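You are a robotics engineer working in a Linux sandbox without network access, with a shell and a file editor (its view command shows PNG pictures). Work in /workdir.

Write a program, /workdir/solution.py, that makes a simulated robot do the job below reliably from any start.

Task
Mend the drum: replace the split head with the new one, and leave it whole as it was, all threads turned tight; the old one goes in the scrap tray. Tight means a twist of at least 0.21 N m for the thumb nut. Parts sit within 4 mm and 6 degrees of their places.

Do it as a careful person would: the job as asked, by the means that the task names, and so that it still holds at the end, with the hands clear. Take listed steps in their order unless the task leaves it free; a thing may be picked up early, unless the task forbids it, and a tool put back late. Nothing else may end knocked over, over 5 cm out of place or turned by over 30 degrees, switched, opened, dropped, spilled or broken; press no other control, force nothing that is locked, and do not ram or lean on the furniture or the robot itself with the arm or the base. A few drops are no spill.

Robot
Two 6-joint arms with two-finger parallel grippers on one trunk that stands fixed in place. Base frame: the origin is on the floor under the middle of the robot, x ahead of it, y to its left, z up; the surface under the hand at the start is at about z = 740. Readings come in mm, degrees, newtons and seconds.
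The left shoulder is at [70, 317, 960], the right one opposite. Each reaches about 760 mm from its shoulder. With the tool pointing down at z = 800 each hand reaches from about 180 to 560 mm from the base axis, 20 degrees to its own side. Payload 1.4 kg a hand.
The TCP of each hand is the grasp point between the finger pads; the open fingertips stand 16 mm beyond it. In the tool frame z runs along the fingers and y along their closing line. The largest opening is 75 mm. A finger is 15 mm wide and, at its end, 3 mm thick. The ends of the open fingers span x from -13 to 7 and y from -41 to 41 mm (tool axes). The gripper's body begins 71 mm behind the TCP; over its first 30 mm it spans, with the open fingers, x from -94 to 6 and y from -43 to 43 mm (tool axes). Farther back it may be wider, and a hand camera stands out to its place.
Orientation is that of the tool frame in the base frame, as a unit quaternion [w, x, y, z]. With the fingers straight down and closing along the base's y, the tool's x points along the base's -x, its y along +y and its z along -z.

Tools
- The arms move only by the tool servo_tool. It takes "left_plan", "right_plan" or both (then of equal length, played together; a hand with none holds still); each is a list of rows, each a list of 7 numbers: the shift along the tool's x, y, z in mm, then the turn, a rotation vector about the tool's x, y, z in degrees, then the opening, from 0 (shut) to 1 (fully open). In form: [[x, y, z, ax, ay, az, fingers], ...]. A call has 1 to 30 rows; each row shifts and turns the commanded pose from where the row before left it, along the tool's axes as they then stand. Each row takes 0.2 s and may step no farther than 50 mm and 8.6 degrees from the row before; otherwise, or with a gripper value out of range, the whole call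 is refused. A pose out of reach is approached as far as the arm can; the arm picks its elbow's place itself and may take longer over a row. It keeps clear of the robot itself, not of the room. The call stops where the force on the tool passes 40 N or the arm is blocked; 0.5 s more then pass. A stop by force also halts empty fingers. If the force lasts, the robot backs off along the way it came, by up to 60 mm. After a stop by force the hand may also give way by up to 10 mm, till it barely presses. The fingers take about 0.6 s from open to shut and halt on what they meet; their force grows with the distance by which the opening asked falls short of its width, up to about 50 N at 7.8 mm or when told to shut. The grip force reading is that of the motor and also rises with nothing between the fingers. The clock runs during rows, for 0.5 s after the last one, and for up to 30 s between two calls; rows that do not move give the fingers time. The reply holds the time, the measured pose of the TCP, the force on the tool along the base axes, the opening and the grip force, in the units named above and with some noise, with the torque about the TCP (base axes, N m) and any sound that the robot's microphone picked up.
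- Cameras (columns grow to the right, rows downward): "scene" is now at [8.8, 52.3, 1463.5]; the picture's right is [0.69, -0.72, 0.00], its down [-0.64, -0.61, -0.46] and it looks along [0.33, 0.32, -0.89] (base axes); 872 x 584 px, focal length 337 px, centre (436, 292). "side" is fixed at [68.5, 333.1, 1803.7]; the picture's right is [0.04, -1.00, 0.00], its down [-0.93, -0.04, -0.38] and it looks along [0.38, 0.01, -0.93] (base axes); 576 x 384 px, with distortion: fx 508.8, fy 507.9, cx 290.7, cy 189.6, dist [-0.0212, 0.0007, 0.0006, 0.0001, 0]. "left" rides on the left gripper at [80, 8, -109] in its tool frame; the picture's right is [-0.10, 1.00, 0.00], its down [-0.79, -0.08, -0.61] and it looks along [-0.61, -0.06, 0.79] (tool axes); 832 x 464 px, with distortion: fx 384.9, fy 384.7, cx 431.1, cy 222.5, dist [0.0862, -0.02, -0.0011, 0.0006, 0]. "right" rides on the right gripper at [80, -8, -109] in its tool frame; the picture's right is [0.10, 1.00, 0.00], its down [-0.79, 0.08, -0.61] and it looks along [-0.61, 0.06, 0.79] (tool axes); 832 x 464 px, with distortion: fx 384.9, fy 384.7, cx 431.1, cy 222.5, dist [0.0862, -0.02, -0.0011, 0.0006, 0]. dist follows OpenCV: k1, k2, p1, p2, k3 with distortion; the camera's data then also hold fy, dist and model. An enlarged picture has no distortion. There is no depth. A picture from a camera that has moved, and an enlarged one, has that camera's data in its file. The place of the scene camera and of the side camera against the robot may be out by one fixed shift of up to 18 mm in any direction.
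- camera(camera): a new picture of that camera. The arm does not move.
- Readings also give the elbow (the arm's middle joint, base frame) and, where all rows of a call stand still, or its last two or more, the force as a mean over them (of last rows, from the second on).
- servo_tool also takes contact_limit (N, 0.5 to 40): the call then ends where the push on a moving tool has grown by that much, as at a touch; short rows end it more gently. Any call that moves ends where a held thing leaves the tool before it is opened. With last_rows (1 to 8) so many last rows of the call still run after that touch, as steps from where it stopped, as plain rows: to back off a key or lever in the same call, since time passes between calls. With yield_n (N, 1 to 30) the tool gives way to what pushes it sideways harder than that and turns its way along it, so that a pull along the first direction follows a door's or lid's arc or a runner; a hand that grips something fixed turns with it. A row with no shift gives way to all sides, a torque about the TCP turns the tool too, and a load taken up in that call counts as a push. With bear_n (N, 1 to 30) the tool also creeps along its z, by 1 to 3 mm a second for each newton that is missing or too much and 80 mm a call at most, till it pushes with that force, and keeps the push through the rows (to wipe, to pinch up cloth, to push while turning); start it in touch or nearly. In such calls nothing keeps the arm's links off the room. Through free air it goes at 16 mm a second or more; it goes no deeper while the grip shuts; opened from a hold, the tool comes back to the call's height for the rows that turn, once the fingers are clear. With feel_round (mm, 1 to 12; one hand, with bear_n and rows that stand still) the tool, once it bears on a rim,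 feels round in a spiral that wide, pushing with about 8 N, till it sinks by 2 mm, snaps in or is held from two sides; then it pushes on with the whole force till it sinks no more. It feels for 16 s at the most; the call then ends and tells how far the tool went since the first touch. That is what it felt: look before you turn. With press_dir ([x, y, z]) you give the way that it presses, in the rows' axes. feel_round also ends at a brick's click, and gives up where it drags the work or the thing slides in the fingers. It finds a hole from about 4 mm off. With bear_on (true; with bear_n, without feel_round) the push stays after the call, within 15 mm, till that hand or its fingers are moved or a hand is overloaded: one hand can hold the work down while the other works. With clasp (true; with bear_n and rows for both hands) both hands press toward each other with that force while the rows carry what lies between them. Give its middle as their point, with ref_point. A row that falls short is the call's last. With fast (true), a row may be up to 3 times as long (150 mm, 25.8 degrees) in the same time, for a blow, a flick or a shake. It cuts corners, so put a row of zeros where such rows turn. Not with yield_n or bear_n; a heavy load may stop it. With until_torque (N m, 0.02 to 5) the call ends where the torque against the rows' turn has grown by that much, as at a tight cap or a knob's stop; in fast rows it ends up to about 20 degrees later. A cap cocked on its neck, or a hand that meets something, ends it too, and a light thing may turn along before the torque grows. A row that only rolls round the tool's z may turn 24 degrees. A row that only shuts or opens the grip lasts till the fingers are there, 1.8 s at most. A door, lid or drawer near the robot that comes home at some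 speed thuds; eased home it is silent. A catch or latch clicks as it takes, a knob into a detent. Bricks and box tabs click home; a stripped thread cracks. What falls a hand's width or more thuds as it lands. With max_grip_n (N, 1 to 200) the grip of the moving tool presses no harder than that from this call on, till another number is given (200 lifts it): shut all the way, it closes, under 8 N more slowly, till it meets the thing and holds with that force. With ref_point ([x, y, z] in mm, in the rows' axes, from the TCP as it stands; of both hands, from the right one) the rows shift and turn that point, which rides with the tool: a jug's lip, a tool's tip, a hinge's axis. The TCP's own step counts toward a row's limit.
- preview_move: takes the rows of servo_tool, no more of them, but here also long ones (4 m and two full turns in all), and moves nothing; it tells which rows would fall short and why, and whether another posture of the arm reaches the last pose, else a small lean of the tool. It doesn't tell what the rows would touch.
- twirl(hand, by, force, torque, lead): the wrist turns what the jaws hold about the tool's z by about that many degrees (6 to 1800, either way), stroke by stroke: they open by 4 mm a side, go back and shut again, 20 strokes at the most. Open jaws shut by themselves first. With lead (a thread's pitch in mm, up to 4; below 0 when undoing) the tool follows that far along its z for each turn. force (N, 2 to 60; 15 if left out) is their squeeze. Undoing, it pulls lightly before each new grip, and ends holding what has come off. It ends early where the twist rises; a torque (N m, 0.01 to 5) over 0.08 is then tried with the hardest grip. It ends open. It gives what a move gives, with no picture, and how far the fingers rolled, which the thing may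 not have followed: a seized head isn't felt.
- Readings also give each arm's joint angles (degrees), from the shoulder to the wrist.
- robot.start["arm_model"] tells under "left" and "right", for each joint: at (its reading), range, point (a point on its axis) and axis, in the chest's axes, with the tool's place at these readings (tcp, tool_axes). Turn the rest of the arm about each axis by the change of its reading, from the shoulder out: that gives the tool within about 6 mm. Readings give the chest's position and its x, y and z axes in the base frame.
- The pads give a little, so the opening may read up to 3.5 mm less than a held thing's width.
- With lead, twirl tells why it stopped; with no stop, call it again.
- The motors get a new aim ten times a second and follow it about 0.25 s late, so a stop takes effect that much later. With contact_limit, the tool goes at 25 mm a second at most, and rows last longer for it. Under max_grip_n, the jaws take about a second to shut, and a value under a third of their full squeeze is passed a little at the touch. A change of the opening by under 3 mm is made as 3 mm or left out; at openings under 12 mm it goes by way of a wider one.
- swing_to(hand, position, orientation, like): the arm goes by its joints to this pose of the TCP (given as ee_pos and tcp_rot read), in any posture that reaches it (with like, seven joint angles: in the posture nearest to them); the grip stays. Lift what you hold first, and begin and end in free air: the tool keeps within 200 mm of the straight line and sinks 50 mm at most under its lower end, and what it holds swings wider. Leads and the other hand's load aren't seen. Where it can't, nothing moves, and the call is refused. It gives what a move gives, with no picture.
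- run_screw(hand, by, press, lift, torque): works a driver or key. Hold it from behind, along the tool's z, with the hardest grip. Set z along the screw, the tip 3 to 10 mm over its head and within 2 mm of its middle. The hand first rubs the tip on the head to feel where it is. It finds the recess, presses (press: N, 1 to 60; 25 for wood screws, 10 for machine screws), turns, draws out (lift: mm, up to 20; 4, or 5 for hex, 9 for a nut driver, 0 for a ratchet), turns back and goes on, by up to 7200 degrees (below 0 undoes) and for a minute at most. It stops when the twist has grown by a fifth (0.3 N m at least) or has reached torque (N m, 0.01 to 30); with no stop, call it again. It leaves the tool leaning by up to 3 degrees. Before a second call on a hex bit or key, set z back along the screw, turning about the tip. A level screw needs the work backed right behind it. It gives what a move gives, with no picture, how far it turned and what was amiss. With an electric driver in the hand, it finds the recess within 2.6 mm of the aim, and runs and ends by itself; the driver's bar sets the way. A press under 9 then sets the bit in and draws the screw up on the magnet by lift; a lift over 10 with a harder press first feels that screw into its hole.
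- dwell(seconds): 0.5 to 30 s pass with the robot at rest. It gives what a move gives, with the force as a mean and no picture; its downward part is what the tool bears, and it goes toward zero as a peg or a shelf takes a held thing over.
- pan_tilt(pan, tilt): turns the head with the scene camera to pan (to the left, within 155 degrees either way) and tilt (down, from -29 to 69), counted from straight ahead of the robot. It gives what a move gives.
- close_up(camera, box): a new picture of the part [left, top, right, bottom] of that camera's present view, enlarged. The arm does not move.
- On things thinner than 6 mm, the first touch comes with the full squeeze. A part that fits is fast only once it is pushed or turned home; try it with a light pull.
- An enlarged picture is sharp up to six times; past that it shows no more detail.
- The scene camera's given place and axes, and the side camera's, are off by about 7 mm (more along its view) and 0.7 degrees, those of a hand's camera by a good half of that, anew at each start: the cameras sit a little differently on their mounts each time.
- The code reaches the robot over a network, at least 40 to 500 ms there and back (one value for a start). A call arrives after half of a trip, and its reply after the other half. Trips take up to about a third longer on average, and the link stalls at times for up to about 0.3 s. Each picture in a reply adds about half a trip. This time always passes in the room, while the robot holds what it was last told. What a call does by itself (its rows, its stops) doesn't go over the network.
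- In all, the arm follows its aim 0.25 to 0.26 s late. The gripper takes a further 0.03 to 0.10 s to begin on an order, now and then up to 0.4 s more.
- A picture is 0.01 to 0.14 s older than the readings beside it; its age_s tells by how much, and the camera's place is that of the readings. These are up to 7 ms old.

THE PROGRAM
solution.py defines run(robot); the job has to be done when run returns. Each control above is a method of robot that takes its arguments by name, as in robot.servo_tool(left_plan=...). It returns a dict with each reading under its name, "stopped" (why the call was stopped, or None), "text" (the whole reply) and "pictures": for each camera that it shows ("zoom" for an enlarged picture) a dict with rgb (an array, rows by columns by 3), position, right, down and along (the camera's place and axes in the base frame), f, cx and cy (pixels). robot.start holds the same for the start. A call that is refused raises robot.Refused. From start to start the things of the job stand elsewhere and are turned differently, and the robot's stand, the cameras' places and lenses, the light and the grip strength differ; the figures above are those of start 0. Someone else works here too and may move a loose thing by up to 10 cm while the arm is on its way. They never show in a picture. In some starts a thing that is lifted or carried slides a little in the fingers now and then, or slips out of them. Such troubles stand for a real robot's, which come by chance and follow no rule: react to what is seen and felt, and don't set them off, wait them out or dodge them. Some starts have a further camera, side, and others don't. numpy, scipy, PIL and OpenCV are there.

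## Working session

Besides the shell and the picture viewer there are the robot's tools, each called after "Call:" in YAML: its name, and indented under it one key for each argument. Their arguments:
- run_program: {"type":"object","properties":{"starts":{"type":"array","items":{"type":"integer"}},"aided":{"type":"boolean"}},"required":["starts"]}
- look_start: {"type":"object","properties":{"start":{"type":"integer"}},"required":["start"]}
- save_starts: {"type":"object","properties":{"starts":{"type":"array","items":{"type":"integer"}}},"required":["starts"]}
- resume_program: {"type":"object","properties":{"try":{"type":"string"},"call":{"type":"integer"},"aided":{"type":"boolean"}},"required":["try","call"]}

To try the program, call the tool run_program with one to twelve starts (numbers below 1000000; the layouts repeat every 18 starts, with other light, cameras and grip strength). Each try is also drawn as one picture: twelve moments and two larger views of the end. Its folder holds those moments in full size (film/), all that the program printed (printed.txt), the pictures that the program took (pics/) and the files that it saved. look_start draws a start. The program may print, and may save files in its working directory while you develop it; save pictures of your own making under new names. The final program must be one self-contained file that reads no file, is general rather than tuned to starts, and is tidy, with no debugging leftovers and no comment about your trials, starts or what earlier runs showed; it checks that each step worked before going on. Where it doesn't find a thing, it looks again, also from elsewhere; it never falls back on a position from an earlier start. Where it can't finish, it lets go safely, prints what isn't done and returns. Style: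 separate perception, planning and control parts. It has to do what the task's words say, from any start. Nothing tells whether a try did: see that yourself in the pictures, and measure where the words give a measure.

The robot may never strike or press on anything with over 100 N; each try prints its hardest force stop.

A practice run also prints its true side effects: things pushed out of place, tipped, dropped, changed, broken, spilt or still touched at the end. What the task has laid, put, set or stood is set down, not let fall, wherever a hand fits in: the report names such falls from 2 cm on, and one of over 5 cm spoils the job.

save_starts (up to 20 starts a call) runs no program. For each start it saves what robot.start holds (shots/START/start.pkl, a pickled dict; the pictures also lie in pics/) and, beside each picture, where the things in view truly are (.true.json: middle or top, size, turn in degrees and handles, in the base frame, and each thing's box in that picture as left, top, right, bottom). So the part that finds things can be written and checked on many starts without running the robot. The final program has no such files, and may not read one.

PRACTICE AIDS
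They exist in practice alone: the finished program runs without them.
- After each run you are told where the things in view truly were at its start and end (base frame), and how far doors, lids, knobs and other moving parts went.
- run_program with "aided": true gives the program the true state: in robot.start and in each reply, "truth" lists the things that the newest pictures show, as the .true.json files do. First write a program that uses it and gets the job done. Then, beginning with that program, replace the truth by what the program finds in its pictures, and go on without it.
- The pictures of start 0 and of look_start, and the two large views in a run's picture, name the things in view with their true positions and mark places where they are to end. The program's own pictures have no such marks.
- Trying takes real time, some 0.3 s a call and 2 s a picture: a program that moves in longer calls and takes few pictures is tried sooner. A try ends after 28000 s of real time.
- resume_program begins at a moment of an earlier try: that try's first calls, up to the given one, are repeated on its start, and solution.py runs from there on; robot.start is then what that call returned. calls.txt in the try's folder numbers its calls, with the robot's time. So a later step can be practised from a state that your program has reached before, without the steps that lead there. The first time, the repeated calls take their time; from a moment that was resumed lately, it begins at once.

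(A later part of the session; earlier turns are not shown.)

```bash
cd /workdir; cat /tmp/f.sh; ls; wc -l src/*; grep -h "PROOF" runs/038_start*/notes.txt | cut -c1-200 | head -60
```

```text
f() { grep -v "route\|travel\|core\|look drum\|look tray\|stroke\|twist\|look old\|look new\|nut s 0.4\|anchor\|  tip" runs/${R:-034}_start$1/notes.txt | sed -n "/$2/,\$p" | sed 's/0000000*[0-9]//; s/  */ /g' | cut -c1-${4:-150} | awk '/^NUT/{s=1} /^PICK|^MISHAP/{s=0} !(s&&/settle miss/)' | head -$3; }
build.sh
dev
final.sh
old
pics
runs
shots
solution.py
src
start0
view
   189 src/00_geometry.py
   312 src/10_edges.py
   249 src/20_shapes.py
   182 src/25_scene.py
    82 src/27_fallen.py
   120 src/30_estimate.py
   337 src/40_world.py
   413 src/45_plans.py
   274 src/50_arm.py
   194 src/60_eyes.py
   191 src/65_crew.py
   357 src/70_nuts.py
   107 src/75_hoop.py
   154 src/80_heads.py
   193 src/90_job.py
  3354 total
PROOF 0 [0.55 0.44] [0.66 0.43]
PROOF 2 [0.36 0.36] [0.45 0.33]
PROOF 3 [0.41 0.36] [0.55 0.35]
PROOF 1 [0.46 0.32] [0.39 0.44]
PROOF 0 [0.41 0.41] [0.6  0.43]
PROOF 1 [0.39 0.31] [0.38 0.35]
PROOF 2 [0.4  0.29] [0.41 0.43]
PROOF 3 [0.42 0.28] [0.46 0.3 ]
PROOF 0 [0.54 0.49] [0.65 0.42]
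PROOF 3 [0.51 0.32] [0.48 0.3 ]
PROOF 1 [0.35 0.33] [0.5 0.4]
PROOF 2 [0.44 0.36] [0.58 0.32]
PROOF 0 [0.43 0.39] [0.5  0.39]
PROOF 1 [0.49 0.34] [0.52 0.45]
PROOF 2 [0.43 0.32] [0.55 0.38]
PROOF 3 [0.45 0.35] [0.53 0.42]
PROOF 0 [0.39 0.39] [0.54 0.52]
PROOF 1 [0.44 0.35] [0.49 0.42]
PROOF 2 [0.46 0.37] [0.46 0.37]
PROOF 3 [0.5  0.34] [0.51 0.38]
PROOF 0 [0.43 0.29] [0.46 0.36]
PROOF 1 [0.52 0.35] [0.44 0.32]
PROOF 3 [0.4  0.35] [0.66 0.43]
PROOF 2 [0.45 0.36] [0.45 0.38]
PROOF 0 [0.58 0.42] [0.42 0.4 ]
PROOF 3 [0.46 0.35] [0.51 0.39]
PROOF 1 [0.43 0.37] [0.5  0.44]
PROOF 2 [0.49 0.3 ] [0.45 0.35]
PROOF 0 [0.46 0.41] [0.58 0.38]
PROOF 1 [0.43 0.36] [0.56 0.27]
PROOF 3 [0.45 0.42] [0.53 0.52]
PROOF 2 [0.52 0.39] [0.55 0.42]
PROOF 0 [0.44 0.29] [0.51 0.39]
PROOF 1 [0.45 0.27] [0.49 0.33]
PROOF 2 [0.47 0.3 ] [0.47 0.38]
PROOF 3 [0.46 0.4 ] [0.5  0.45]
PROOF 0 [0.53 0.31] [0.55 0.37]
PROOF 2 [0.39 0.34] [0.46 0.3 ]
PROOF 3 [0.41 0.34] [0.49 0.3 ]
PROOF 1 [0.45 0.33] [0.47 0.4 ]
```

```bash
cd /workdir; grep "MISHAP" runs/038_start*/notes.txt | cut -c1-220; cat runs/038_start241/printed.txt; cat runs/038_start243/printed.txt
```

```text
runs/038_start240/notes.txt:MISHAP # 479 confirm < enter < take < fit_hoop | the hoop is not seen where it was
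runs/038_start241/notes.txt:MISHAP # 332 needed < lay_down < set_down < stand < remove_nuts | there is no place for the third nut
runs/038_start241/notes.txt:MISHAP # 335 needed < lay_down < set_down < stand < remove_nuts | there is no place for the third nut
runs/038_start241/notes.txt:MISHAP # 338 needed < lay_down < set_down < stand < remove_nuts | there is no place for the third nut
runs/038_start241/notes.txt:MISHAP # 341 needed < lay_down < set_down < stand < remove_nuts | there is no place for the third nut
runs/038_start241/notes.txt:MISHAP # 344 needed < lay_down < set_down < stand < remove_nuts | there is no place for the third nut
runs/038_start241/notes.txt:MISHAP # 347 needed < lay_down < set_down < stand < remove_nuts | there is no place for the third nut
runs/038_start241/notes.txt:MISHAP # 350 needed < lay_down < set_down < stand < remove_nuts | there is no place for the third nut
runs/038_start241/notes.txt:MISHAP # 352 needed < lay_down < set_down < stand < remove_nuts | there is no place for the third nut
runs/038_start241/notes.txt:MISHAP # 354 needed < lay_down < set_down < stand < remove_nuts | there is no place for the third nut
runs/038_start243/notes.txt:MISHAP # 474 _send < play < travel < leave_in_tray < scrap_old_head | stopped in row 14 (left hand): the held thing left the tool; the commanded pose is now the measured one
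runs/038_start243/notes.txt:MISHAP # 653 _send < play < glide < pick_up < fetch < fit_nuts | stopped in row 5 (left hand): the held thing left the tool; the commanded pose is now the measured one
runs/038_start244/notes.txt:MISHAP # 566 check_load < pick_up < fetch < fit_nuts | the first nut is not between the fingers
runs/038_start246/notes.txt:MISHAP # 457 _send < play < travel < set_down < remove_hoop | stopped in row 10 (left hand): the held thing left the tool; the commanded pose is now the measured one
runs/038_start247/notes.txt:MISHAP # 901 confirm < pick_up < fetch < fit_nuts | the third nut is not seen where it was
runs/038_start250/notes.txt:MISHAP # 625 confirm < pick_up < fetch < fit_nuts | the second nut is not seen where it was
Stopped because there is no place for the third nut. Not done: take the thumb nuts off, take the hoop off, put the split head in the scrap tray, lay the new head on the shell, put the hoop back, put the thumb nuts back, tighten the thumb nuts, leave the drum in its place, see that all is in its place.
Stopped because the split head does not lie flat in the scrap tray. Not done: see that all is in its place.
```

```bash
cd /workdir; cat src/70_nuts.py
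```

```text
# ======================================================================================
# The job: thumb nuts
# ======================================================================================

KNOB_FIRM, KNOB_HARD = 24.0, 18.0       # openings asked of fingers that hold a knob, and that tighten it


class NutWork:
    """Turns the thumb nut of one rod in strokes about its own axis."""

    HOVER = 13.0        # rise of the hand at which the fingers pass over the knob
    LOWEST = 2.5        # a nut nearer to its seat than this is taken higher up, so that the fingers pass over the hoop
    RELEASE = 6.0       # turns over its seat at which a nut leaves the thread
    SLACK = 0.38        # turns over its seat at which a nut just clears the hoop

    # Twists in N m as the wrist reads them, which adds about 0.05 of its own friction.
    BEARING, LEAST, SNUG, FULL = 0.17, 0.26, 0.34, 0.45

    def __init__(self, crew, i):
        self.world, self.eyes, self.i, self.name = crew.world, crew.eyes, i, NUTS[i]
        self.arm = crew.take_arm(needed(plan_strokes(self.world, crew.reaches, i), f"the {self.name} is out of reach").side)
        self.strokes = needed(plan_strokes(self.world, [self.arm.reach], i), f"the {self.name} is out of reach")
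        self.azimuth = self.entry = self.strokes.middle     # of the hand now, and as it last went down round the knob
        self.leads, self.least_astray = {}, np.inf
        note('NUT', i, self.strokes.side, self.strokes.lean, round(self.strokes.lo), round(self.strokes.hi), 't', self.arm.reply['t'])  #DBG

    @property
    def undone(self):
        """Turns by which the nut stands over its seat."""
        return self.world.fitted[self.name][2, 3] - NUT_SEAT

    def grip_pose(self, azimuth, rise=0.0):
        return nut_grip(self.world.rod(self.i, NUT_SEAT + max(self.undone, self.LOWEST) + rise), azimuth, self.strokes.lean)

    def arc(self, azimuth, step, offset=np.zeros(3), rise=0.0, drift=np.zeros(3)):
        """Read joint values that carry the hand round the nut, and by a drift, and then rest."""
        shares = np.r_[gentle_shares(int(abs(azimuth - self.azimuth) / step) + 2), 1]
        poses = [shift(*(s * drift)) @ self.grip_pose(self.azimuth + s * (azimuth - self.azimuth), rise) for s in shares]
        return list(self.arm.joints(np.array(poses) @ shift(*offset)))

    def approach(self, first, last):
        """Come over the nut and look at it from both ends of a stroke that will run from first to last."""
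        self.arm.travel(self.arm.joints(self.grip_pose(last, self.HOVER + 10)), NUT_CLEAR)
        self.azimuth = last
        self.eyes.confirm(self.arm, "drum")
        self.swing((first + last) / 2)
        self.regrip(first)

    def let_go(self):
        """Open and raise the fingers over the knob; one that has caught on the hoop is turned back out."""
        arm, hover = self.arm, self.grip_pose(self.azimuth, self.HOVER)
        for more in (0, 7):
            arm.glide(shift(z=more) @ hover, opening=NUT_CLEAR, fast=True)
            if arm.miss(hover)[2] < 9:
                return
            note('   let go miss', arm.miss(hover), arm.width, arm.force)  #DBG
        arm.play(self.arc(self.entry, 6, rise=self.HOVER), KNOB_FIRM + 8)
        raise Mishap(f"the fingers did not come free of the {self.name}")

    def swing(self, azimuth):
        """Let go, go round over the knob, and look."""
        self.let_go()
        self.arm.play(self.arc(azimuth, 24, rise=self.HOVER), fast=True)
        self.azimuth = azimuth
        if not self.eyes.look(self.arm, "drum"):
            raise Mishap("the drum is not seen under the hand")

    def regrip(self, azimuth):
        """Bring the open fingers round the knob where the next stroke begins."""
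        self.swing(azimuth)
        self.entry = azimuth
        self.leads[azimuth] = self.arm.settle(self.grip_pose(azimuth), 7, self.leads.get(azimuth, np.zeros(3)))

    def homing(self, degrees):
        """A drift of the hand that draws a drum which has crept back toward its place, as long as that helps."""
        share = self.world.share_astray()
        self.least_astray = min(self.least_astray, share)
        if share > max(self.least_astray + 0.06, 0.4):
            return np.zeros(3)
        astray = self.world.rod(self.i, drum="home") - self.world.rod(self.i)
        distance = np.linalg.norm(astray) + 1e-9
        return astray / distance * np.clip(0.5 * (distance - 5), 0, 9) * min(abs(degrees) / 90, 1)

    def stroke(self, azimuth, step=None, press=0.0, opening=KNOB_FIRM, **options):
        """Close on the knob and turn it to an azimuth; returns whether a torque that was asked for ended that."""
        arm, start, asked = self.arm, self.arm.tool, azimuth - self.azimuth
        step = step or 24 - 0.4 * abs(self.strokes.lean)
        offset = np.clip(arm.miss(self.grip_pose(self.azimuth)), (-3, 0, -3), (3, 0, 1.5))
        path = self.arc(azimuth, step, offset, drift=self.homing(asked) + (asked / 360 - press) * UP)
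        try:
            twisted = arm.play(path, opening, fast=step > 8.5, **options)
        finally:
            turned = asked / 2 + wrap(heading(arm.tool[:, 1]) - heading(start[:, 1]) - asked / 2)
            self.azimuth += turned
            self.world.fitted[self.name] = rod_pose(self.i, NUT_SEAT + max(self.undone + turned / 360, 0))
            self.world.touch()
        note('   stroke %.1f -> %.2f' % (turned, self.undone), twisted or '', 'homing', self.homing(asked)[:2], 'end miss', arm.miss(self.grip_pose(self.azimuth) @ shift(*offset)), 'w', arm.width, 'Mz', arm.torque[2], 'F', arm.force)  #DBG
        if arm.width < KNOB_FIRM + 2:
            raise Mishap(f"the {self.name} is not between the fingers")
        return twisted

    def drum_yaw(self):
        """How far the drum stands turned from its place; it is looked at again if it has been touched."""
        if self.world.touched and not any(self.eyes.look(viewer, "drum") for viewer in (self.eyes.scene, self.arm)):
            raise Mishap("the drum is not seen")
        return heading(self.world.astray()[:, 0])

    # --- off

    def loosen(self):
        """Undo the first bit slowly, and see that the drum does not turn along."""
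        before = self.drum_yaw()
        self.stroke(self.azimuth + 25, step=4)
        along = self.drum_yaw() - before
        if along > 10:
            self.stroke(self.azimuth - along, step=4)
            raise Mishap(f"the drum turns along with the {self.name}")

    def run_up(self, undone):
        """Spin the nut up until it stands so many turns over its seat."""
        strokes = self.strokes
        while self.undone < undone - 0.07:
            if self.azimuth > strokes.hi - 20:
                self.regrip(strokes.lo)
            self.stroke(min(strokes.hi, self.azimuth + 360 * (undone - self.undone)))

    def take_off(self):
        strokes = self.strokes
        self.approach(strokes.lo, strokes.hi)
        if self.undone < 0.1:
            self.loosen()
        self.run_up(self.RELEASE - 0.1)
        half = min(strokes.span, 120) / 2
        for _ in range(8):
            self.regrip(strokes.middle - half)
            self.stroke(strokes.middle + half, step=10, press=-2.5, until_torque=self.LEAST)
            if self.lift_off():
                return
        raise Mishap(f"the {self.name} does not come off")

    def lift_off(self):
        """Draw the gripped nut off its rod; returns False if it still holds."""
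        arm, world, start, counted = self.arm, self.world, self.arm.tool, self.world.fitted[self.name]
        arm.relax()
        arm.glide(shift(z=13) @ start, step=3)
        note('   lift', arm.tool[:3, 3] - start[:3, 3], arm.force, tr(self))  #DBG
        if arm.tool[2, 3] - start[2, 3] > 6:
            arm.hold(self.name, inv(start) @ world.place("drum") @ rod_pose(self.i, NUT_SEAT + THREAD))
            world.remove(self.name)
            arm.glide(shift(z=30) @ start, step=8, free=True)
            self.eyes.check_load(arm)
            if self.eyes.look(arm, "drum"):
                return True
            arm.unload()
            world.fitted[self.name] = counted
        arm.glide(start, step=3)
        return False

    # --- on

    def run_down(self):
        """Spin the nut down until it just clears the hoop, which then cannot tip when another nut is drawn up."""
        strokes = self.strokes
        self.approach(strokes.hi, strokes.lo)
        while self.undone > self.SLACK + 0.06:
            if self.azimuth < strokes.lo + 20:
                self.regrip(strokes.hi)
            goal = max(strokes.lo, self.azimuth - 360 * (self.undone - self.SLACK))
            twisted = self.stroke(goal, press=2.5 * (self.undone > THREAD - 1), until_torque=self.LEAST)
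            if twisted and min(self.inch(-7), self.inch(-7)) > self.LEAST:
                self.world.fitted[self.name] = SEATS[self.name]
        self.swing(self.azimuth)

    def inch(self, degrees):
        """Turn the nut by a short step with the hardest grip; returns the twist that the step met."""
        if self.azimuth + degrees < self.strokes.lo:
            self.regrip(self.strokes.hi)
        self.stroke(self.azimuth + degrees, step=4, press=0.5, opening=KNOB_HARD)
        note('   twist', degrees, self.arm.torque[2], tr(self))  #DBG
        return -np.sign(degrees) * self.arm.torque[2]

    def draw_up(self, goal, steps=1):
        """Turn the nut on until the twist has kept to a goal for so many steps, the drum turns along or the fingers slip;
        returns the twist that was reached."""
        before, twists = self.drum_yaw(), [self.inch(-7)]
        while sum(twists[-steps:]) < steps * goal and sum(twist > self.LEAST for twist in twists[-8:]) < 8:
            if twists[-1] > self.BEARING and self.drum_yaw() < before - 2:
                break
            if len(twists) > 20 * THREAD:
                raise Mishap(f"the {self.name} does not meet its seat")
            twists.append(self.inch(-7 if twists[-1] > 0.7 * self.BEARING else -20))
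        self.arm.relax()
        note('DRAWN', self.i, goal, steps, np.round(twists, 2).tolist(), 'drum %.1f' % (heading(self.world.astray()[:, 0]) - before))  #DBG
        self.world.fitted[self.name] = SEATS[self.name]
        return max(twists[-4:])

    def snug(self):
        """Draw the nut up lightly."""
        self.approach(self.strokes.hi, self.strokes.lo)
        self.draw_up(self.SNUG)
        self.swing(self.azimuth)

    def prove(self):
        """Draw the nut up, once a short turn back has shown that it bears on the hoop.
        One that has only jammed on its thread is undone by a turn first."""
        strokes = self.strokes
        self.approach(strokes.hi, strokes.lo)
        for attempt in range(6):
            self.draw_up(self.SNUG)
            if self.inch(8) > self.BEARING:
                self.draw_up(self.SNUG, 3)
                self.swing(self.azimuth)
                return
            self.run_up(1.0)
            self.regrip(strokes.hi - strokes.span * (attempt + 1) / 10)
        raise Mishap(f"the {self.name} does not bear on the hoop")

    def tighten(self):
        """Draw the nut up fully, with another grip where one gives out too soon."""
        strokes = self.strokes
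        self.approach(strokes.hi, strokes.lo)
        for attempt in range(6):
            if self.draw_up(self.FULL, 3) > (self.SNUG if attempt < 3 else self.LEAST):
                self.swing(self.azimuth)
                return
            self.regrip(strokes.hi - strokes.span * (attempt + 1) / 10)
        raise Mishap(f"the {self.name} does not get tight")


class NutCarry:
    """Carries the thumb nut of one rod to the table and back."""

    CLOSING = (33, 28.5, KNOB_FIRM, 19.5, 15, 8)    # the fingers shut by steps, so that the nut cannot shoot out

    def __init__(self, crew, i, keep_out=()):
        self.crew, self.world, self.eyes = crew, crew.world, crew.eyes
        self.i, self.name, self.keep_out = i, NUTS[i], keep_out

    def pick_up(self, pinch):
        arm, world = self.crew.take_arm(needed(pinch, f"the {self.name} is out of reach").side), self.world
        note('PICK', self.name, pinch.side, round(pinch.azimuth), pinch.lean, pinch.height, pinch.square, pinch.roll, 'tilt %.0f' % tilt_of(world.pose(self.name)))  #DBG
        world.missed.append(pinch.pose(world.pose(self.name)))
        arm.travel(arm.joints(shift(z=30) @ world.missed[-1]), NUT_WIDE)
        tilt = tilt_of(world.pose(self.name))
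        self.eyes.confirm(arm, self.name)
        nut = world.pose(self.name)
        if abs(tilt_of(nut) - tilt) > 20:
            raise Mishap(f"the {self.name} lies otherwise than it seemed")
        arm.settle(pinch.pose(nut), 8, free=True)
        arm.hold(self.name, pinch.held(inv(arm.tool) @ nut))
        world.remove(self.name)
        for opening in self.CLOSING:
            arm.grip(opening)
            if arm.width > opening + 3:
                break
        arm.glide(shift(z=35) @ arm.tool, step=10, free=True)
        self.eyes.check_load(arm)
        world.missed.clear()

    def set_down(self):
        """Stand the held nut on the table, at another place if the hand is held back over the first.
        One that the hand cannot stand upright is laid down for a second pinch."""
        arm, world = self.crew.arm, self.world
        for place, azimuth in itertools.islice(nut_spots(world, arm.reach, arm.load_pose, world.rod(self.i), self.keep_out), 3):
            note('  spot', place, round(azimuth), 'lean %.0f' % held_lean(arm.load_pose))  #DBG
            arm.travel(arm.joints(carrying(arm.load_pose, place + 20 * UP, azimuth)))
            self.eyes.check_load(arm)
            if arm.lower(carrying(arm.load_pose, place, azimuth), early=7):
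                return self.let_go()
            arm.back_off()
        return self.lay_down()

    def lay_down(self):
        arm = self.crew.arm
        T = needed(plan_laying(self.world, self.crew.reaches, arm.reach, self.name, arm.load_pose, arm.tool),
                   f"there is no place for the {self.name}")
        note('  lay', T[:2, 3], round(heading(T[:, 1]) - 90), 'lean %.0f tilt %.0f' % (held_lean(arm.load_pose), tilt_of(T @ arm.load_pose)))  #DBG
        arm.travel(arm.joints(shift(z=20) @ T))
        self.eyes.check_load(arm)
        arm.lower(T)
        self.let_go()

    def let_go(self):
        arm = self.crew.arm
        arm.relax()
        self.world.lay(self.name, nut_at_rest(arm.tool @ arm.load_pose))
        arm.unload()
        arm.grip(max(33, arm.width + 4))
        arm.glide(shift(z=30) @ arm.tool, step=10, opening=NUT_WIDE)
        self.eyes.confirm(arm, self.name)

    def righting(self):
        """A pinch toward standing the nut up. If there is none, the nut is first carried to a freer place."""
        world, reaches = self.world, self.crew.reaches
        if plan_righting(world, reaches, self.name)[1] is None:
            self.pick_up(plan_any_pinch(world, reaches, self.name))
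            self.lay_down()
        return plan_righting(world, reaches, self.name)[1]

    def stand(self):
        """Leave the nut standing on the table; one that has fallen takes more than one move."""
        for _ in range(5):
            if self.world.stands_on(self.name, 0):
                return
            if not self.crew.load:
                self.pick_up(self.righting())
            self.set_down()
        raise Mishap(f"the {self.name} does not stand")

    def fetch(self):
        """Bring the nut to its rod; it is set down and taken anew until it sits well enough in the fingers."""
        crew, world = self.crew, self.world
        for _ in range(5):
            if not crew.load:
                pinch = None if world.toppled(self.name) else plan_fetch(world, crew.reaches, self.i)
                self.pick_up(pinch or self.righting())
            azimuth = plan_slip(world, crew.arm.reach, self.i, crew.arm.load_pose)
            if azimuth is not None:
                return self.slip_on(azimuth)
            self.set_down()
        raise Mishap(f"the {self.name} cannot be brought to its rod")

    def slip_on(self, azimuth):
        """Lower the held nut over its rod and leave it there."""
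        arm, world, lead = self.crew.arm, self.world, np.zeros(3)
        arm.travel(arm.joints(carrying(arm.load_pose, world.rod(self.i, ROD_TOP + 28), azimuth)))
        self.eyes.confirm(arm, "drum")
        for attempt in range(8):
            arm.glide(carrying(arm.load_pose, world.rod(self.i, ROD_TOP + 26) + lead, azimuth), step=6)
            self.eyes.look(arm, "drum")
            tip = self.eyes.rod_tip(arm, self.i)

            def miss():
                return apply(arm.tool, arm.load_pose[:3, 3]) - tip
            for _ in range(3):
                T = carrying(arm.load_pose, tip + lead, azimuth)
                arm.glide(shift(z=-5) @ T, step=4)
                landing = miss()
                if landing[2] > -2.5:
                    arm.wind(shift(z=-5) @ T, 0, 1.5 + 0.2 * attempt, 2)
                arm.glide(shift(z=-12) @ T, step=4)
                world.touch()
                note('INSERT', attempt, lead, 'landing', landing, 'miss', miss(), 'F', arm.force)  #DBG
                if miss()[2] < -4.5:
                    break
                lead = lead - landing * [0.7, 0.7, 0]
                arm.glide(shift(z=12) @ T, step=6)
            self.eyes.check_load(arm)
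            if -11.5 < miss()[2] < -4.5 and np.hypot(*miss()[:2]) < 5:
                arm.relax()
                arm.unload()
                world.fitted[self.name] = rod_pose(self.i, NUT_SEAT + THREAD)
                arm.glide(shift(z=25) @ arm.tool, step=8, opening=NUT_CLEAR)
                return
        raise Mishap(f"the {self.name} does not go over its rod")
```

```bash
cd /workdir; cat src/45_plans.py
```

```text
# ======================================================================================
# Planning: grips, strokes and parking places
# ======================================================================================

PINCH = np.array([-1.0, 0.0, 10.0])     # where the pads take a small thing, in the tool's frame
TIPS = np.array([0.5, 0.0, 16.0])       # the middle between the fingertips
KNOB_GRIP, BARREL_GRIP = 32.7, 8.0      # heights of the pinch over a nut's foot
NUT_CLEAR, NUT_WIDE = 42.0, 55.0        # openings at which the fingers pass round a knob on its rod, and on the table
ASIDE = (0, -25, 25, -50, 50, -80, 80)  # turns of a hand away from its arm's own line, the handiest first


def nut_grip(foot, azimuth, lean):
    return shift(*(foot + KNOB_GRIP * UP)) @ tool_turn(azimuth, lean) @ shift(*-PINCH)


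def held_lean(load_pose):
    """The lean of the hand at which a nut that it holds is upright."""
    return np.degrees(np.arctan2(-load_pose[0, 2], -load_pose[2, 2]))


def setting(shape, load_pose, tool, place):
    """The tool pose, turned like a given one, that has a held thing resting on a place."""
    T = tool @ load_pose
    return shift(*(place - np.r_[middle_of(shape, T)[:2], apply(T, shape.rim)[:, 2].min()])) @ tool


def carrying(load_pose, place, azimuth):
    """The tool pose that has a held nut standing at a place."""
    R = tool_turn(azimuth, held_lean(load_pose))
    return setting(NUT, load_pose, turn(*np.degrees(np.cross((R @ load_pose)[:3, 2], UP))) @ R, place)


class Pinch:
    """How a loose nut is taken: by which arm, at what azimuth, lean and roll of the hand, and how far from its foot.
    A square pinch closes across the axis of a nut that lies on its side."""

    def __init__(self, side, azimuth, lean, height=KNOB_GRIP, square=True, roll=0):
        self.side, self.azimuth, self.lean, self.height, self.square, self.roll = side, azimuth, lean, height, square, roll

    def pose(self, nut):
        azimuth = self.azimuth + wrap(heading(nut[:, 2]) - self.azimuth, 180) * (self.square and abs(nut[2, 2]) < 0.95)
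        return shift(*apply(nut, self.height * UP)) @ tool_turn(azimuth, self.lean, self.roll) @ shift(*-PINCH)

    def held(self, T):
        """A nut's pose in the tool's frame once the fingers have closed; a square pinch centres and straightens it."""
        if not self.square:
            return T
        return shift(*(apply(T, self.height * UP) * [1, 0, 1])) @ inv(tool_turn(0, held_lean(T))) @ shift(z=-self.height)


class Strokes:
    """How a nut is turned: by which arm, at what lean of the hand, and between which azimuths."""

    def __init__(self, side, lean, lo, hi):
        self.side, self.lean, self.lo, self.hi = side, lean, lo, hi
        self.middle, self.span = (lo + hi) / 2, hi - lo


def plan_strokes(world, reaches, i):
    """The longest stroke on the nut of one rod, with a hand as upright as can be and with reach to spare for a drum
    that creeps away; None if there is none."""
    options = []
    for reach, lean in itertools.product(reaches, (0, 8, 16, 24, 30, 36, -10)):
        azimuths = heading(world.rod(i) - reach.kin.base) + np.arange(-105, 106, 5.0)
        poses = np.array([[nut_grip(world.rod(i, NUT_SEAT + rise), a, lean) for a in azimuths] for rise in (0, 24)])
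        clear = (reach.room(reach.joints(poses), NUT_CLEAR, [f"rod {i}", f"knob {i}"], margin=5) > 1.5).all(0)
        for spare in (0, 12, 24):
            clear &= (reach.kin.margin(reach.joints(shift(*(spare * direction(azimuths.mean()))) @ poses)) > 5).all(0)
            ends = np.flatnonzero(np.diff(np.r_[0, clear, 0])).reshape(-1, 2)
            options += [(5 * (b - a) - 1.5 * abs(lean) + 2.5 * spare, Strokes(reach.side, lean, azimuths[a], azimuths[b - 1]))
                        for a, b in ends if b - a > 8]
    return max(options, key=lambda option: option[0])[1] if options else None


def pinch_ease(world, reach, name, pinches):
    """How freely a hand comes down on a loose nut; less so where the drum hides the nut from its camera, and where
    it has failed before. The table may be passed more closely than the things on it."""
    poses = np.array([pinch.pose(world.pose(name)) for pinch in pinches])
    way = np.array([shift(z=rise) @ poses for rise in (30, 20, 10, 0)])
    ease = np.minimum(reach.ease(way, NUT_WIDE, [name]), reach.room(reach.joints(way), NUT_WIDE, [name, "table"]) - 4).min(0)
    drum, to_drum = drum_shape(world.fitted), inv(world.place("drum"))
    nut = apply(to_drum @ world.pose(name), NUT.rim)
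    for k in np.flatnonzero(ease > 4):
        hidden = drum.hides(nut, apply(to_drum @ way[0, k], HAND_CAMERA)).mean()
        ease[k] = min(ease[k], max(15 - 20 * hidden, 4))
    misses = world.misses(poses)
    return np.where(misses, np.minimum(ease, 5) - 3 * misses, ease)


def plan_slip(world, reach, i, load_pose, least=1.5):
    """The azimuth at which a hand best lowers a held nut over its rod; None if it cannot, with the least ease given."""
    if not -14 < held_lean(load_pose) < 38:
        return None
    aside = np.arange(-100, 101, 10.0)
    azimuths = heading(world.rod(i) - reach.kin.base) + aside
    poses = [[carrying(load_pose, world.rod(i, height), a) for a in azimuths] for height in (NUT_SEAT, ROD_TOP + 30)]
    ease = reach.holding().ease(poses, NUT_CLEAR, [f"rod {i}"]).min(0)
    merit = np.where(ease > least, np.minimum(ease, 10) - np.abs(aside) / 25, -np.inf)
    return azimuths[merit.argmax()] if ease.max() > least else None


def plan_fetch(world, reaches, i):
    """A pinch on a standing nut with which it can be lowered over its rod; None if there is none.
    The arm that will turn the nut is preferred, and a lean at which its camera sees the barrel."""
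    turner = getattr(plan_strokes(world, reaches, i), "side", None)
    for reach in sorted(reaches, key=lambda reach: reach.side != turner):
        line = heading(world.place(NUTS[i])[:3, 3] - reach.kin.base)
        for lean in (16, 8, 24, 32, 0, -10):
            pinches = [Pinch(reach.side, line + aside, lean) for aside in ASIDE]
            ease = pinch_ease(world, reach, NUTS[i], pinches)
            if ease.max() > 3 and plan_slip(world, reach, i, inv(nut_grip(np.zeros(3), 0, lean)), 4) is not None:
                return pinches[np.argmax(ease > min(ease.max() - 1, 10))]
    return None


def plan_righting(world, reaches, name):
    """(cost, pinch) of the pinch on a nut, however it lies, that leaves it nearest to upright in the hand."""
    nut, options = world.pose(name), [(180.0, None)]
    for reach in reaches:
        line = heading(nut[:3, 3] - reach.kin.base)
        azimuths = line + np.array(ASIDE) if abs(nut[2, 2]) >= 0.95 else heading(nut[:, 2]) + np.array([0, 180])
        height = BARREL_GRIP if tilt_of(nut) > 120 else KNOB_GRIP - 2
        pinches = [Pinch(reach.side, azimuth, lean, height) for azimuth in azimuths for lean in range(-36, 46, 3)]
        for pinch, ease in zip(pinches, pinch_ease(world, reach, name, pinches)):
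            lean = held_lean(inv(pinch.pose(nut)) @ nut)
            if ease > 1.5 and abs(lean) < 140:
                options.append((abs(lean - 3) - min(ease, 6), pinch))
    return min(options, key=lambda option: option[0])


def plan_any_pinch(world, reaches, name):
    """The freest pinch on a nut at whatever angle to its axis, with the least roll that will do; None if there is none."""
    height = BARREL_GRIP if tilt_of(world.pose(name)) > 120 else KNOB_FOOT - 3 if world.toppled(name) else KNOB_GRIP
    options = []
    for roll in (0, 30, 60, 90):
        for reach, way in itertools.product(reaches, {roll, -roll}):
            pinches = [Pinch(reach.side, azimuth, lean, height, False, way)
                       for azimuth in range(0, 360, 15) for lean in range(-9, 76, 6)]
            options += zip(pinch_ease(world, reach, name, pinches), pinches)
        ease, pinch = max(options, key=lambda option: option[0])
        if ease > 2 - roll / 20:
            break
    return pinch if ease > -6 else None


def plan_nut_order(world, reaches, side, rods, crosswise=False):
    """An order of the rods that changes arms least often, beginning with the arm on the given side."""
    sides = {i: getattr(plan_strokes(world, reaches, i), "side", None) for i in rods}

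    def cost(order):
        used = [side, *(sides[i] for i in order)]
        crossing = len(order) < 4 or abs(order[0] - order[1]) == 2
        return sum(a != b for a, b in zip(used[:-1], used[1:])) + 9 * (crosswise and not crossing)
    return min(itertools.permutations(rods), key=cost)


def plan_view(reach, mount, target, turned=0.0, distance=250.0, lean=10.0):
    """Joint values from which the hand's camera has the target beyond its fingertips; None if there are none.
    turned counts from the arm's own line to the target."""
    sight, line = rotvec((0, -28, 0)) @ UP, heading(target - reach.kin.base)
    options = [(abs(a) / 15 + abs(b - lean) / 10 + abs(d) / 25, tool_turn(line + turned + a, b), distance + d)
               for a in (0, -20, 20, -45, 45) for b in (-10, 0, 10, 20, 30, 40, 50, 60) for d in (0, -30, 30, -60, 60, 110)]
    options.sort(key=lambda option: option[0])
    q = reach.joints(np.array([shift(*(target - apply(R, mount[:3, 3] + d * sight))) @ R for _, R, d in options]))
    good = np.flatnonzero(reach.room(q, 75) > 20)
    return q[good[0]] if len(good) else None


def free_places(world, radius, height, near, keep_out=()):
    """Bare places on the table for a round thing, the handiest first; keep_out holds balls that the arms need."""
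    places = np.dstack([TopView.GRID, np.full(TopView.CELLS, TABLE)])[::3, ::3].reshape(-1, 3)
    edge = TopView.lookup(world.table, world.on_map(places)) - radius
    bare = (edge > 12) & (np.abs(apply(inv(world.place("tray")), places)).max(1) > TRAY_HALF)
    places, edge = places[bare], edge[bare]
    balls = np.column_stack([places + 15 * UP, np.full(len(places), radius)])
    gap = np.minimum(world.clearance(balls, ["table"]), body_clearance(balls)) - 35
    for x in (x for x in keep_out if x[2] - x[3] < TABLE + height + 40):
        beside = np.hypot(*(places - x[:3]).T[:2]) - radius
        gap = np.minimum(gap, corner_distance(beside - 15, x[2] - TABLE - height) - x[3] - 12)
    cost = np.linalg.norm(places - near, axis=1) - 3 * np.minimum(edge, 70) - 3 * np.minimum(gap, 30) - 12 * np.minimum(gap, 0)
    return places[gap > -25][np.argsort(cost[gap > -25])]


def spots(reach, places, grips, width, apart=80.0):
    """Yields places where a held thing can be set down, well apart, each with its free tool poses, the best first.
    grips(place) lists the tool poses to choose from."""
    places = places[np.linalg.norm(places - reach.kin.base, axis=1) < 760]
    while len(places):
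        poses = np.array(grips(places[0]))
        ease = np.minimum(reach.ease(poses, width, ["table"]), reach.ease(shift(z=50) @ poses, width))
        ease = np.minimum(ease, 12) * (reach.holding().ease(poses, width) > 2)
        if ease.max() > 8:
            yield places[0], poses[ease > 8][np.argsort(-ease[ease > 8], kind="stable")]
        places = places[np.linalg.norm(places - places[0], axis=1) > (apart if ease.max() > 8 else 15)]


def nut_spots(world, reach, load_pose, near, keep_out):
    """Yields (place, azimuth) for standing a held nut on the table."""
    def grips(place):
        return [carrying(load_pose, place, heading(place - reach.kin.base) + aside) for aside in ASIDE]

    if abs(held_lean(load_pose)) < 55:
        places = free_places(world, KNOB_RADIUS + 10, NUT_HEIGHT, near, keep_out)
        for place, poses in spots(reach, places, grips, NUT_WIDE + 5):
            yield place, heading(poses[0][:, 1]) - 90


def roomy_spots(world, reach, shape, load_pose, tool):
    """Yields, for one roomy place after another, the tool poses that set a held thing down tilted as at a given one."""
    def grips(place):
        return [setting(shape, load_pose, turn(z=yaw) @ tool, place) for yaw in range(0, 360, 20)]

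    places = free_places(world, max(shape.radius + 15, 55), 50, (2 * tool[:3, 3] + reach.kin.base) / 3)
    return (poses for _, poses in spots(reach, places, grips, NUT_WIDE))


def plan_laying(world, reaches, reach, name, load_pose, tool):
    """The tool pose that lays a held nut down where the next pinch will right it best; None if there is no place.
    The hand may lean so that the nut comes to lie on its side, keep the tilt of its present pose, or point down."""
    lean, options, here = held_lean(load_pose), [(np.inf, None)], shift(*tool[:3, 3])
    on_side = here @ tool_turn(0, max(lean - np.sign(lean) * np.clip(abs(lean), NUT_LYING, 90), -28))
    for tilted in [on_side] * bool(45 < abs(lean) < 145) + [tool, here @ tool_turn(0, 10)]:
        for poses in itertools.islice(roomy_spots(world, reach, NUT, load_pose, tilted), 5):
            for T in poses:
                world.lay(name, nut_at_rest(T @ load_pose))
                options.append((plan_righting(world, reaches, name)[0], T))
                world.remove(name)
            if min(cost for cost, _ in options) < 30:
                return min(options, key=lambda option: option[0])[1]
    return min(options, key=lambda option: option[0])[1]


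# --- the hoop

HOOP_CLEAR = 24.0                       # opening at which the fingers pass on both sides of the hoop's wall
FITTED = ("drum", "hoop's wall", "ear", *(f"knob {i}" for i in range(4)))


def hoop_grips(lean):
    """Tool poses in the hoop's frame that pinch its wall from above between two ears, the best first."""
    at = shift(HOOP_WALL, 0, 10.5 + 5 * np.sin(np.radians(lean)))
    return np.array([quarter @ turn(z=45 + aside) @ at @ tool_turn(way, lean) @ shift(*-TIPS)
                     for aside in (0, -15, 15) for way in (90, -90) for quarter in QUARTERS])


def hoop_ease(reach, poses, ignore):
    return np.minimum(reach.ease(poses, HOOP_CLEAR, ignore), reach.ease(shift(z=45) @ poses, HOOP_CLEAR, ignore))


def hoop_merit(world, reach, poses, eye):
    """How well tool poses suit the hoop on the drum: they are free, and the scene camera sees past the arm."""
    ease = hoop_ease(reach, poses, (*FITTED, "hoop"))
    hidden = reach.hidden_share(shift(z=25) @ poses, apply(world.place("drum", ROD_TOP), HOOP.rim), eye)
    return np.where(ease > 5, ease - 30 * hidden, -np.inf)


def quarter_merits(world, reach, grips, eye):
    """The merit of each grip for each quarter turn of the hoop on the drum; its former turn is preferred."""
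    drum = world.place("drum", HOOP_SEAT)
    return np.array([hoop_merit(world, reach, drum @ quarter @ grips, eye) - 8 * (k > 0) for k, quarter in enumerate(QUARTERS)])


def plan_hoop_quarter(world, reach, grip, eye):
    return QUARTERS[quarter_merits(world, reach, grip[None], eye).argmax()]


def hoop_takes(world, reach, eye):
    """Yields (cost, grip) for each lean at which a hand can take the hoop from where it lies and work at the drum."""
    hoop = world.pose("hoop")
    ignore = ("hoop", *FITTED) if world.ground(hoop[:3, 3]) > HEAD_SEAT else ("hoop",)
    for lean in (0, 15, 30):
        grips = hoop_grips(lean)
        ease = np.minimum(hoop_ease(reach, hoop @ grips, ignore), reach.ease(hoop @ shift(z=35) @ grips, HOOP_CLEAR, ignore))
        merit = quarter_merits(world, reach, grips, eye).max(0) + np.minimum(ease - 8, 0) - np.arange(len(grips)) / 16
        merit = np.where(ease < 3, -np.inf, merit - 12 * world.misses(hoop @ grips))
        if merit.max() > -np.inf:
            yield lean / 3 - merit.max() / 2, grips[merit.argmax()]


def plan_hoop_take(world, reaches, eye):
    """(side, grip) for taking the hoop; None if no arm can."""
    options = [(cost, reach.side, grip) for reach in reaches for cost, grip in hoop_takes(world, reach, eye)]
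    note('  hoop take', [(round(o[0]), o[1][0]) for o in options])  #DBG
    return min(options, key=lambda option: option[0])[1:] if options else None


# --- the heads

class SideGrip:
    """A hand that points at a head from the side and a little from above, one finger over its edge and one under it.
    Its angles count from the head's plane, whose normal is up."""

    def __init__(self, side, roll, azimuth, pitch, up=UP):
        self.side, self.roll, self.azimuth, self.pitch, self.up = side, roll, azimuth, pitch, up
        slope = turn(*(np.degrees(np.arccos(min(up[2], 1))) * direction(heading(up) + 90)))
        self.ahead, self.turn = apply(slope, direction(azimuth)), slope @ tool_turn(azimuth, 90 - pitch, roll)

    def edge(self, centre):
        return centre - HEAD_RADIUS * self.ahead

    def pose(self, edge, depth, width):
        """The tool pose that has a point on the lower pad, so far behind its tip, at an opening."""
        return shift(*edge) @ self.turn @ shift(-TIPS[0], np.sign(self.turn[2, 1]) * width / 2, depth - TIPS[2])


HEAD_CLEAR = 34.0                       # opening at which the fingers pass round a head's edge
HEAD_WAYS = (("drum", "tray"), ("new head", "drum"))
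SHALLOW, DEEP = 8.0, 18.0               # how far the lower finger reaches under a head on the shell, and elsewhere


def tray_edge(world, grip):
    """Where the near edge of a head lies when the head is at the tray's far side."""
    tray = world.place("tray", TRAY_FLOOR)
    room = (TRAY_HALF - 10 - HEAD_RADIUS) / np.abs(grip.ahead @ tray[:3, :2]).max()
    return grip.edge(tray[:3, 3] + room * grip.ahead)


def head_stations(world, where, grip):
    """The tool poses that the hand passes through as it takes or leaves a head, and what it may touch there."""
    if where == "drum":
        edge, ignore = grip.edge(world.place("drum", HEAD_SEAT)[:3, 3]), FITTED
        steps = (-4, SHALLOW), (-4, -20), (25, -25), (160 * np.sin(np.radians(grip.pitch)) + 20, DEEP)
    elif where == "tray":
        edge, ignore = tray_edge(world, grip), FITTED[1:]
        steps = (2 * HEAD_RADIUS * np.sin(np.radians(grip.pitch)) + 35, SHALLOW), (25, SHALLOW), (32, -12), (70, -12)
    else:
        edge, ignore = grip.edge(world.pose(where)[:3, 3]), (where, *FITTED[1:])
        steps = (-4, DEEP - 6 * world.toppled(where)), (-4, -20), (25, -25), (70, DEEP)
    return [grip.pose(edge + rise * grip.up, depth, HEAD_CLEAR) for rise, depth in steps], ignore


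def plan_side_grip(world, reach, roll, where):
    """(cost, grip) of the flattest free side grip at the drum, at the tray or at a head that lies elsewhere."""
    best, up = (np.inf, None), world.pose(where)[:3, 2]
    pitches = {"drum": (10, 14, 18, 22, 26), "tray": (20, 26, 32, 38, 44, 50)}
    for pitch in pitches.get(where, (2, 6) * world.toppled(where) + (10, 14, 18, 22)):
        grips = [SideGrip(reach.side, roll, azimuth, pitch, up) for azimuth in range(-150, 151, 3)]
        stations = [head_stations(world, where, grip) for grip in grips]
        ease = reach.ease([poses for poses, _ in stations], HEAD_CLEAR, stations[0][1]).min(1)
        ease = np.minimum(ease, (np.roll(ease, 1) + ease + np.roll(ease, -1)).clip(0) / 3 + 1)
        cost = pitch / (3 if where == "tray" else 1) - 1.5 * min(ease.max(), 9)
        if ease.max() > 2.5 and cost < best[0]:
            best = cost, grips[ease.argmax()]
        if ease.max() >= 9:
            break
    return best


def plan_head_move(world, reaches, source, target):
    """(cost, grip, grip): the side grips of one arm at the two ends of a head's way; None where there are none."""
    options = [(999.0, None, None)]
    for reach, roll in itertools.product(reaches, (-90, 90)):
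        cost, take = plan_side_grip(world, reach, roll, source)
        if take:
            more, leave = plan_side_grip(world, reach, roll, target)
            options.append((cost + more, take, leave))
    return min(options, key=lambda option: option[0])


def plan_nudge(world, reaches, side, head):
    """(side, poses) for shut fingers that come down beside the low side of a head and push it to the shell's middle;
    None if no arm can. The head's pose and the tool's are in the drum's frame."""
    low, options = heading(head[:2, 3] + 40 * head[:2, 2]), []
    for reach, aside, way, lean in itertools.product(reaches, (0, -12, 12, -24, 24, -36, 36), (90, -90), (0, 15, 30)):
        clear = HEAD_RADIUS + head[:3, 3] @ direction(low + aside) + 18
        poses = [turn(z=low + aside) @ shift(radius, 0, HEAD_SEAT + rise) @ tool_turn(way, lean) @ shift(*-TIPS)
                 for radius, rise in ((clear, 55), (clear, -5), (HEAD_RADIUS + 3, -5))]
        ease = reach.ease(world.place("drum") @ poses, 0, ["drum"]).min()
        if ease > 4:
            options.append((abs(aside) / 6 + lean / 8 + 3 * (reach.side != side) - min(ease, 8), reach.side, poses))
    return min(options, key=lambda option: option[0])[1:] if options else None


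def head_room(world, reaches):
    """Balls for the room that the hands and the heads will need as the heads are changed."""
    balls = [np.zeros((0, 4))]
    for way in HEAD_WAYS:
        for where, grip in zip(way, filter(None, plan_head_move(world, reaches, *way)[1:])):
            reach = next(reach for reach in reaches if reach.side == grip.side)
            balls += list(reach.balls(reach.joints(np.array(head_stations(world, where, grip)[0])), HEAD_CLEAR))
            note('  head plan', where, grip.side, grip.roll, grip.azimuth, grip.pitch)  #DBG
    return np.vstack(balls)


def plan_hoop_spot(world, reaches, side, grip, start):
    """(cost, pose) of the place on the table where a hand, coming from a tool pose, parks the hoop so that it least
    hinders the change of heads."""
    carrier = next(reach for reach in reaches if reach.side == side).holding(rim_balls(HOOP, inv(grip)))
    places = free_places(world, EAR_REACH - 12, HOOP_HEIGHT, world.place("drum")[:3, 3])
    found = spots(carrier, places, lambda place: [upright(*place, yaw) @ grip for yaw in range(0, 360, 20)], HOOP_CLEAR)
    options = [(np.inf, None)]
    for rank, (_, (T, *_)) in enumerate(itertools.islice(found, 3)):
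        cost = 2 * rank + 60 * (not carrier.goes_plainly(start, shift(z=25) @ T))
        world.stand("hoop's place", T @ inv(grip))
        options.append((cost + sum(plan_head_move(world, reaches, *way)[0] for way in HEAD_WAYS), T @ inv(grip)))
        world.remove("hoop's place")
    return min(options, key=lambda option: option[0])


def plan_hoop(world, reaches, eye):
    """(cost, side, grip, the hoop's pose on the table) for parking the hoop; all but the cost are None if no arm can."""
    options, hoop = [(np.inf, None, None, None)], world.pose("hoop")
    for reach in reaches:
        for cost, grip in hoop_takes(world, reach, eye):
            with world.without("hoop"):
                more, spot = plan_hoop_spot(world, reaches, reach.side, grip, shift(z=60) @ hoop @ grip)
            options += [(cost + more, reach.side, grip, spot)] * (spot is not None)
            if any(option[1] == reach.side for option in options) and min(option[0] for option in options) < 16:
                break
    note('  hoop options', [(round(o[0]), o[1][0], o[3][:2, 3].round()) for o in options[1:]])  #DBG
    return min(options, key=lambda option: option[0])
```

```bash
cd /workdir; . /tmp/f.sh; export R=038; f 241 "." 400 170 | tail -60; ls runs/038_start241 | head -30
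```

```text
 held second nut # 249 sup 0.66 n 59 moved [-1.8 -0.3 -2.9 0.5 1.1 -0. ] tilt 1.2 w 27.9 est [424.5 108.8 870. ] 
 spot [388. 162. 740.] 57 lean 1
 held second nut # 253 sup 0.70 n 59 moved [ 0.1 0. -0. -0.1 0.3 -0. ] tilt 0.2 w 27.9 est [388.3 160.4 778.1] 
 lower 6 miss [-1.3 -0.96 -1.17] F [0.5 0.3 5.7]
 lower 10 miss [-1.3 -1.06 -1.37] F [0.4 1. 6.6]
 look second nut l 0.4 # 259 sup 0.74 n 82 sur 0 d [ 1. -0.8 0.1 -0. ] est [386.2 160.7] 114.5 
NUT 2 left 0 -153 57 t 520.7
 lift [ 0.48 0.89 11.24] [-1.2 -0.3 -2.3] 
 held third nut # 331 sup 0.72 n 59 moved [-1.6 -0.1 -1. 0.3 1. 0. ] tilt 1.5 w 27.9 est [319.9 3.6 865.8] 
MISHAP # 332 needed < lay_down < set_down < stand < remove_nuts | there is no place for the third nut
 hoop options [(6, 'l', array([544., 186.])), (55, 'r', array([ 364., -546.]))]
 head plan drum right 90 66 14
 head plan tray right 90 90 38
 head plan new head right 90 33 22
 head plan drum right 90 66 14
MISHAP # 335 needed < lay_down < set_down < stand < remove_nuts | there is no place for the third nut
 hoop options [(6, 'l', array([544., 186.])), (55, 'r', array([ 364., -546.]))]
 head plan drum right 90 66 14
 head plan tray right 90 90 38
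 head plan new head right 90 33 22
 head plan drum right 90 66 14
MISHAP # 338 needed < lay_down < set_down < stand < remove_nuts | there is no place for the third nut
 hoop options [(6, 'l', array([544., 186.])), (55, 'r', array([ 364., -546.]))]
 head plan drum right 90 66 14
 head plan tray right 90 90 38
 head plan new head right 90 33 22
 head plan drum right 90 66 14
MISHAP # 341 needed < lay_down < set_down < stand < remove_nuts | there is no place for the third nut
 hoop options [(6, 'l', array([544., 186.])), (55, 'r', array([ 364., -546.]))]
 head plan drum right 90 66 14
 head plan tray right 90 90 38
 head plan new head right 90 33 22
 head plan drum right 90 66 14
MISHAP # 344 needed < lay_down < set_down < stand < remove_nuts | there is no place for the third nut
 hoop options [(6, 'l', array([544., 186.])), (55, 'r', array([ 364., -546.]))]
 head plan drum right 90 66 14
 head plan tray right 90 90 38
 head plan new head right 90 33 22
 head plan drum right 90 66 14
MISHAP # 347 needed < lay_down < set_down < stand < remove_nuts | there is no place for the third nut
 hoop options [(6, 'l', array([544., 186.])), (55, 'r', array([ 364., -546.]))]
 head plan drum right 90 66 14
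 head plan tray right 90 90 38
 head plan new head right 90 33 22
 head plan drum right 90 66 14
MISHAP # 350 needed < lay_down < set_down < stand < remove_nuts | there is no place for the third nut
 hoop options [(6, 'l', array([544., 186.])), (55, 'r', array([ 364., -546.]))]
 head plan drum right 90 66 14
 head plan tray right 90 90 38
 head plan new head right 90 33 22
 head plan drum right 90 66 14
MISHAP # 352 needed < lay_down < set_down < stand < remove_nuts | there is no place for the third nut
 hoop options [(6, 'l', array([544., 186.])), (55, 'r', array([ 364., -546.]))]
 head plan drum right 90 66 14
 head plan tray right 90 90 38
 head plan new head right 90 33 22
 head plan drum right 90 66 14
MISHAP # 354 needed < lay_down < set_down < stand < remove_nuts | there is no place for the third nut
 lower 6 miss [-1.05 -1.54 14.09] F [ 4.1 -1.7 12. ]
END t 773.6 real 1291 cpu 124 {'swing_to': (17, 40), 'servo_tool': (251, 961), 'pan_tilt': (7, 16), 'camera': (68, 88), 'close_up': (19, 26)}
calls.txt
ck_0.pkl
ck_1.pkl
film
film.png
log.pkl
notes.txt
o0016.jpg
o0018.jpg
o0020.jpg
o0024.jpg
o0036.jpg
o0048.jpg
o0052.jpg
o0056.jpg
o0076.jpg
o0096.jpg
o0116.jpg
o0136.jpg
o0156.jpg
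o0167h.jpg
o0168.jpg
o0171h.jpg
o0176.jpg
o0180.jpg
o0189.jpg
o0208.jpg
o0228.jpg
o0249h.jpg
o0253h.jpg
```

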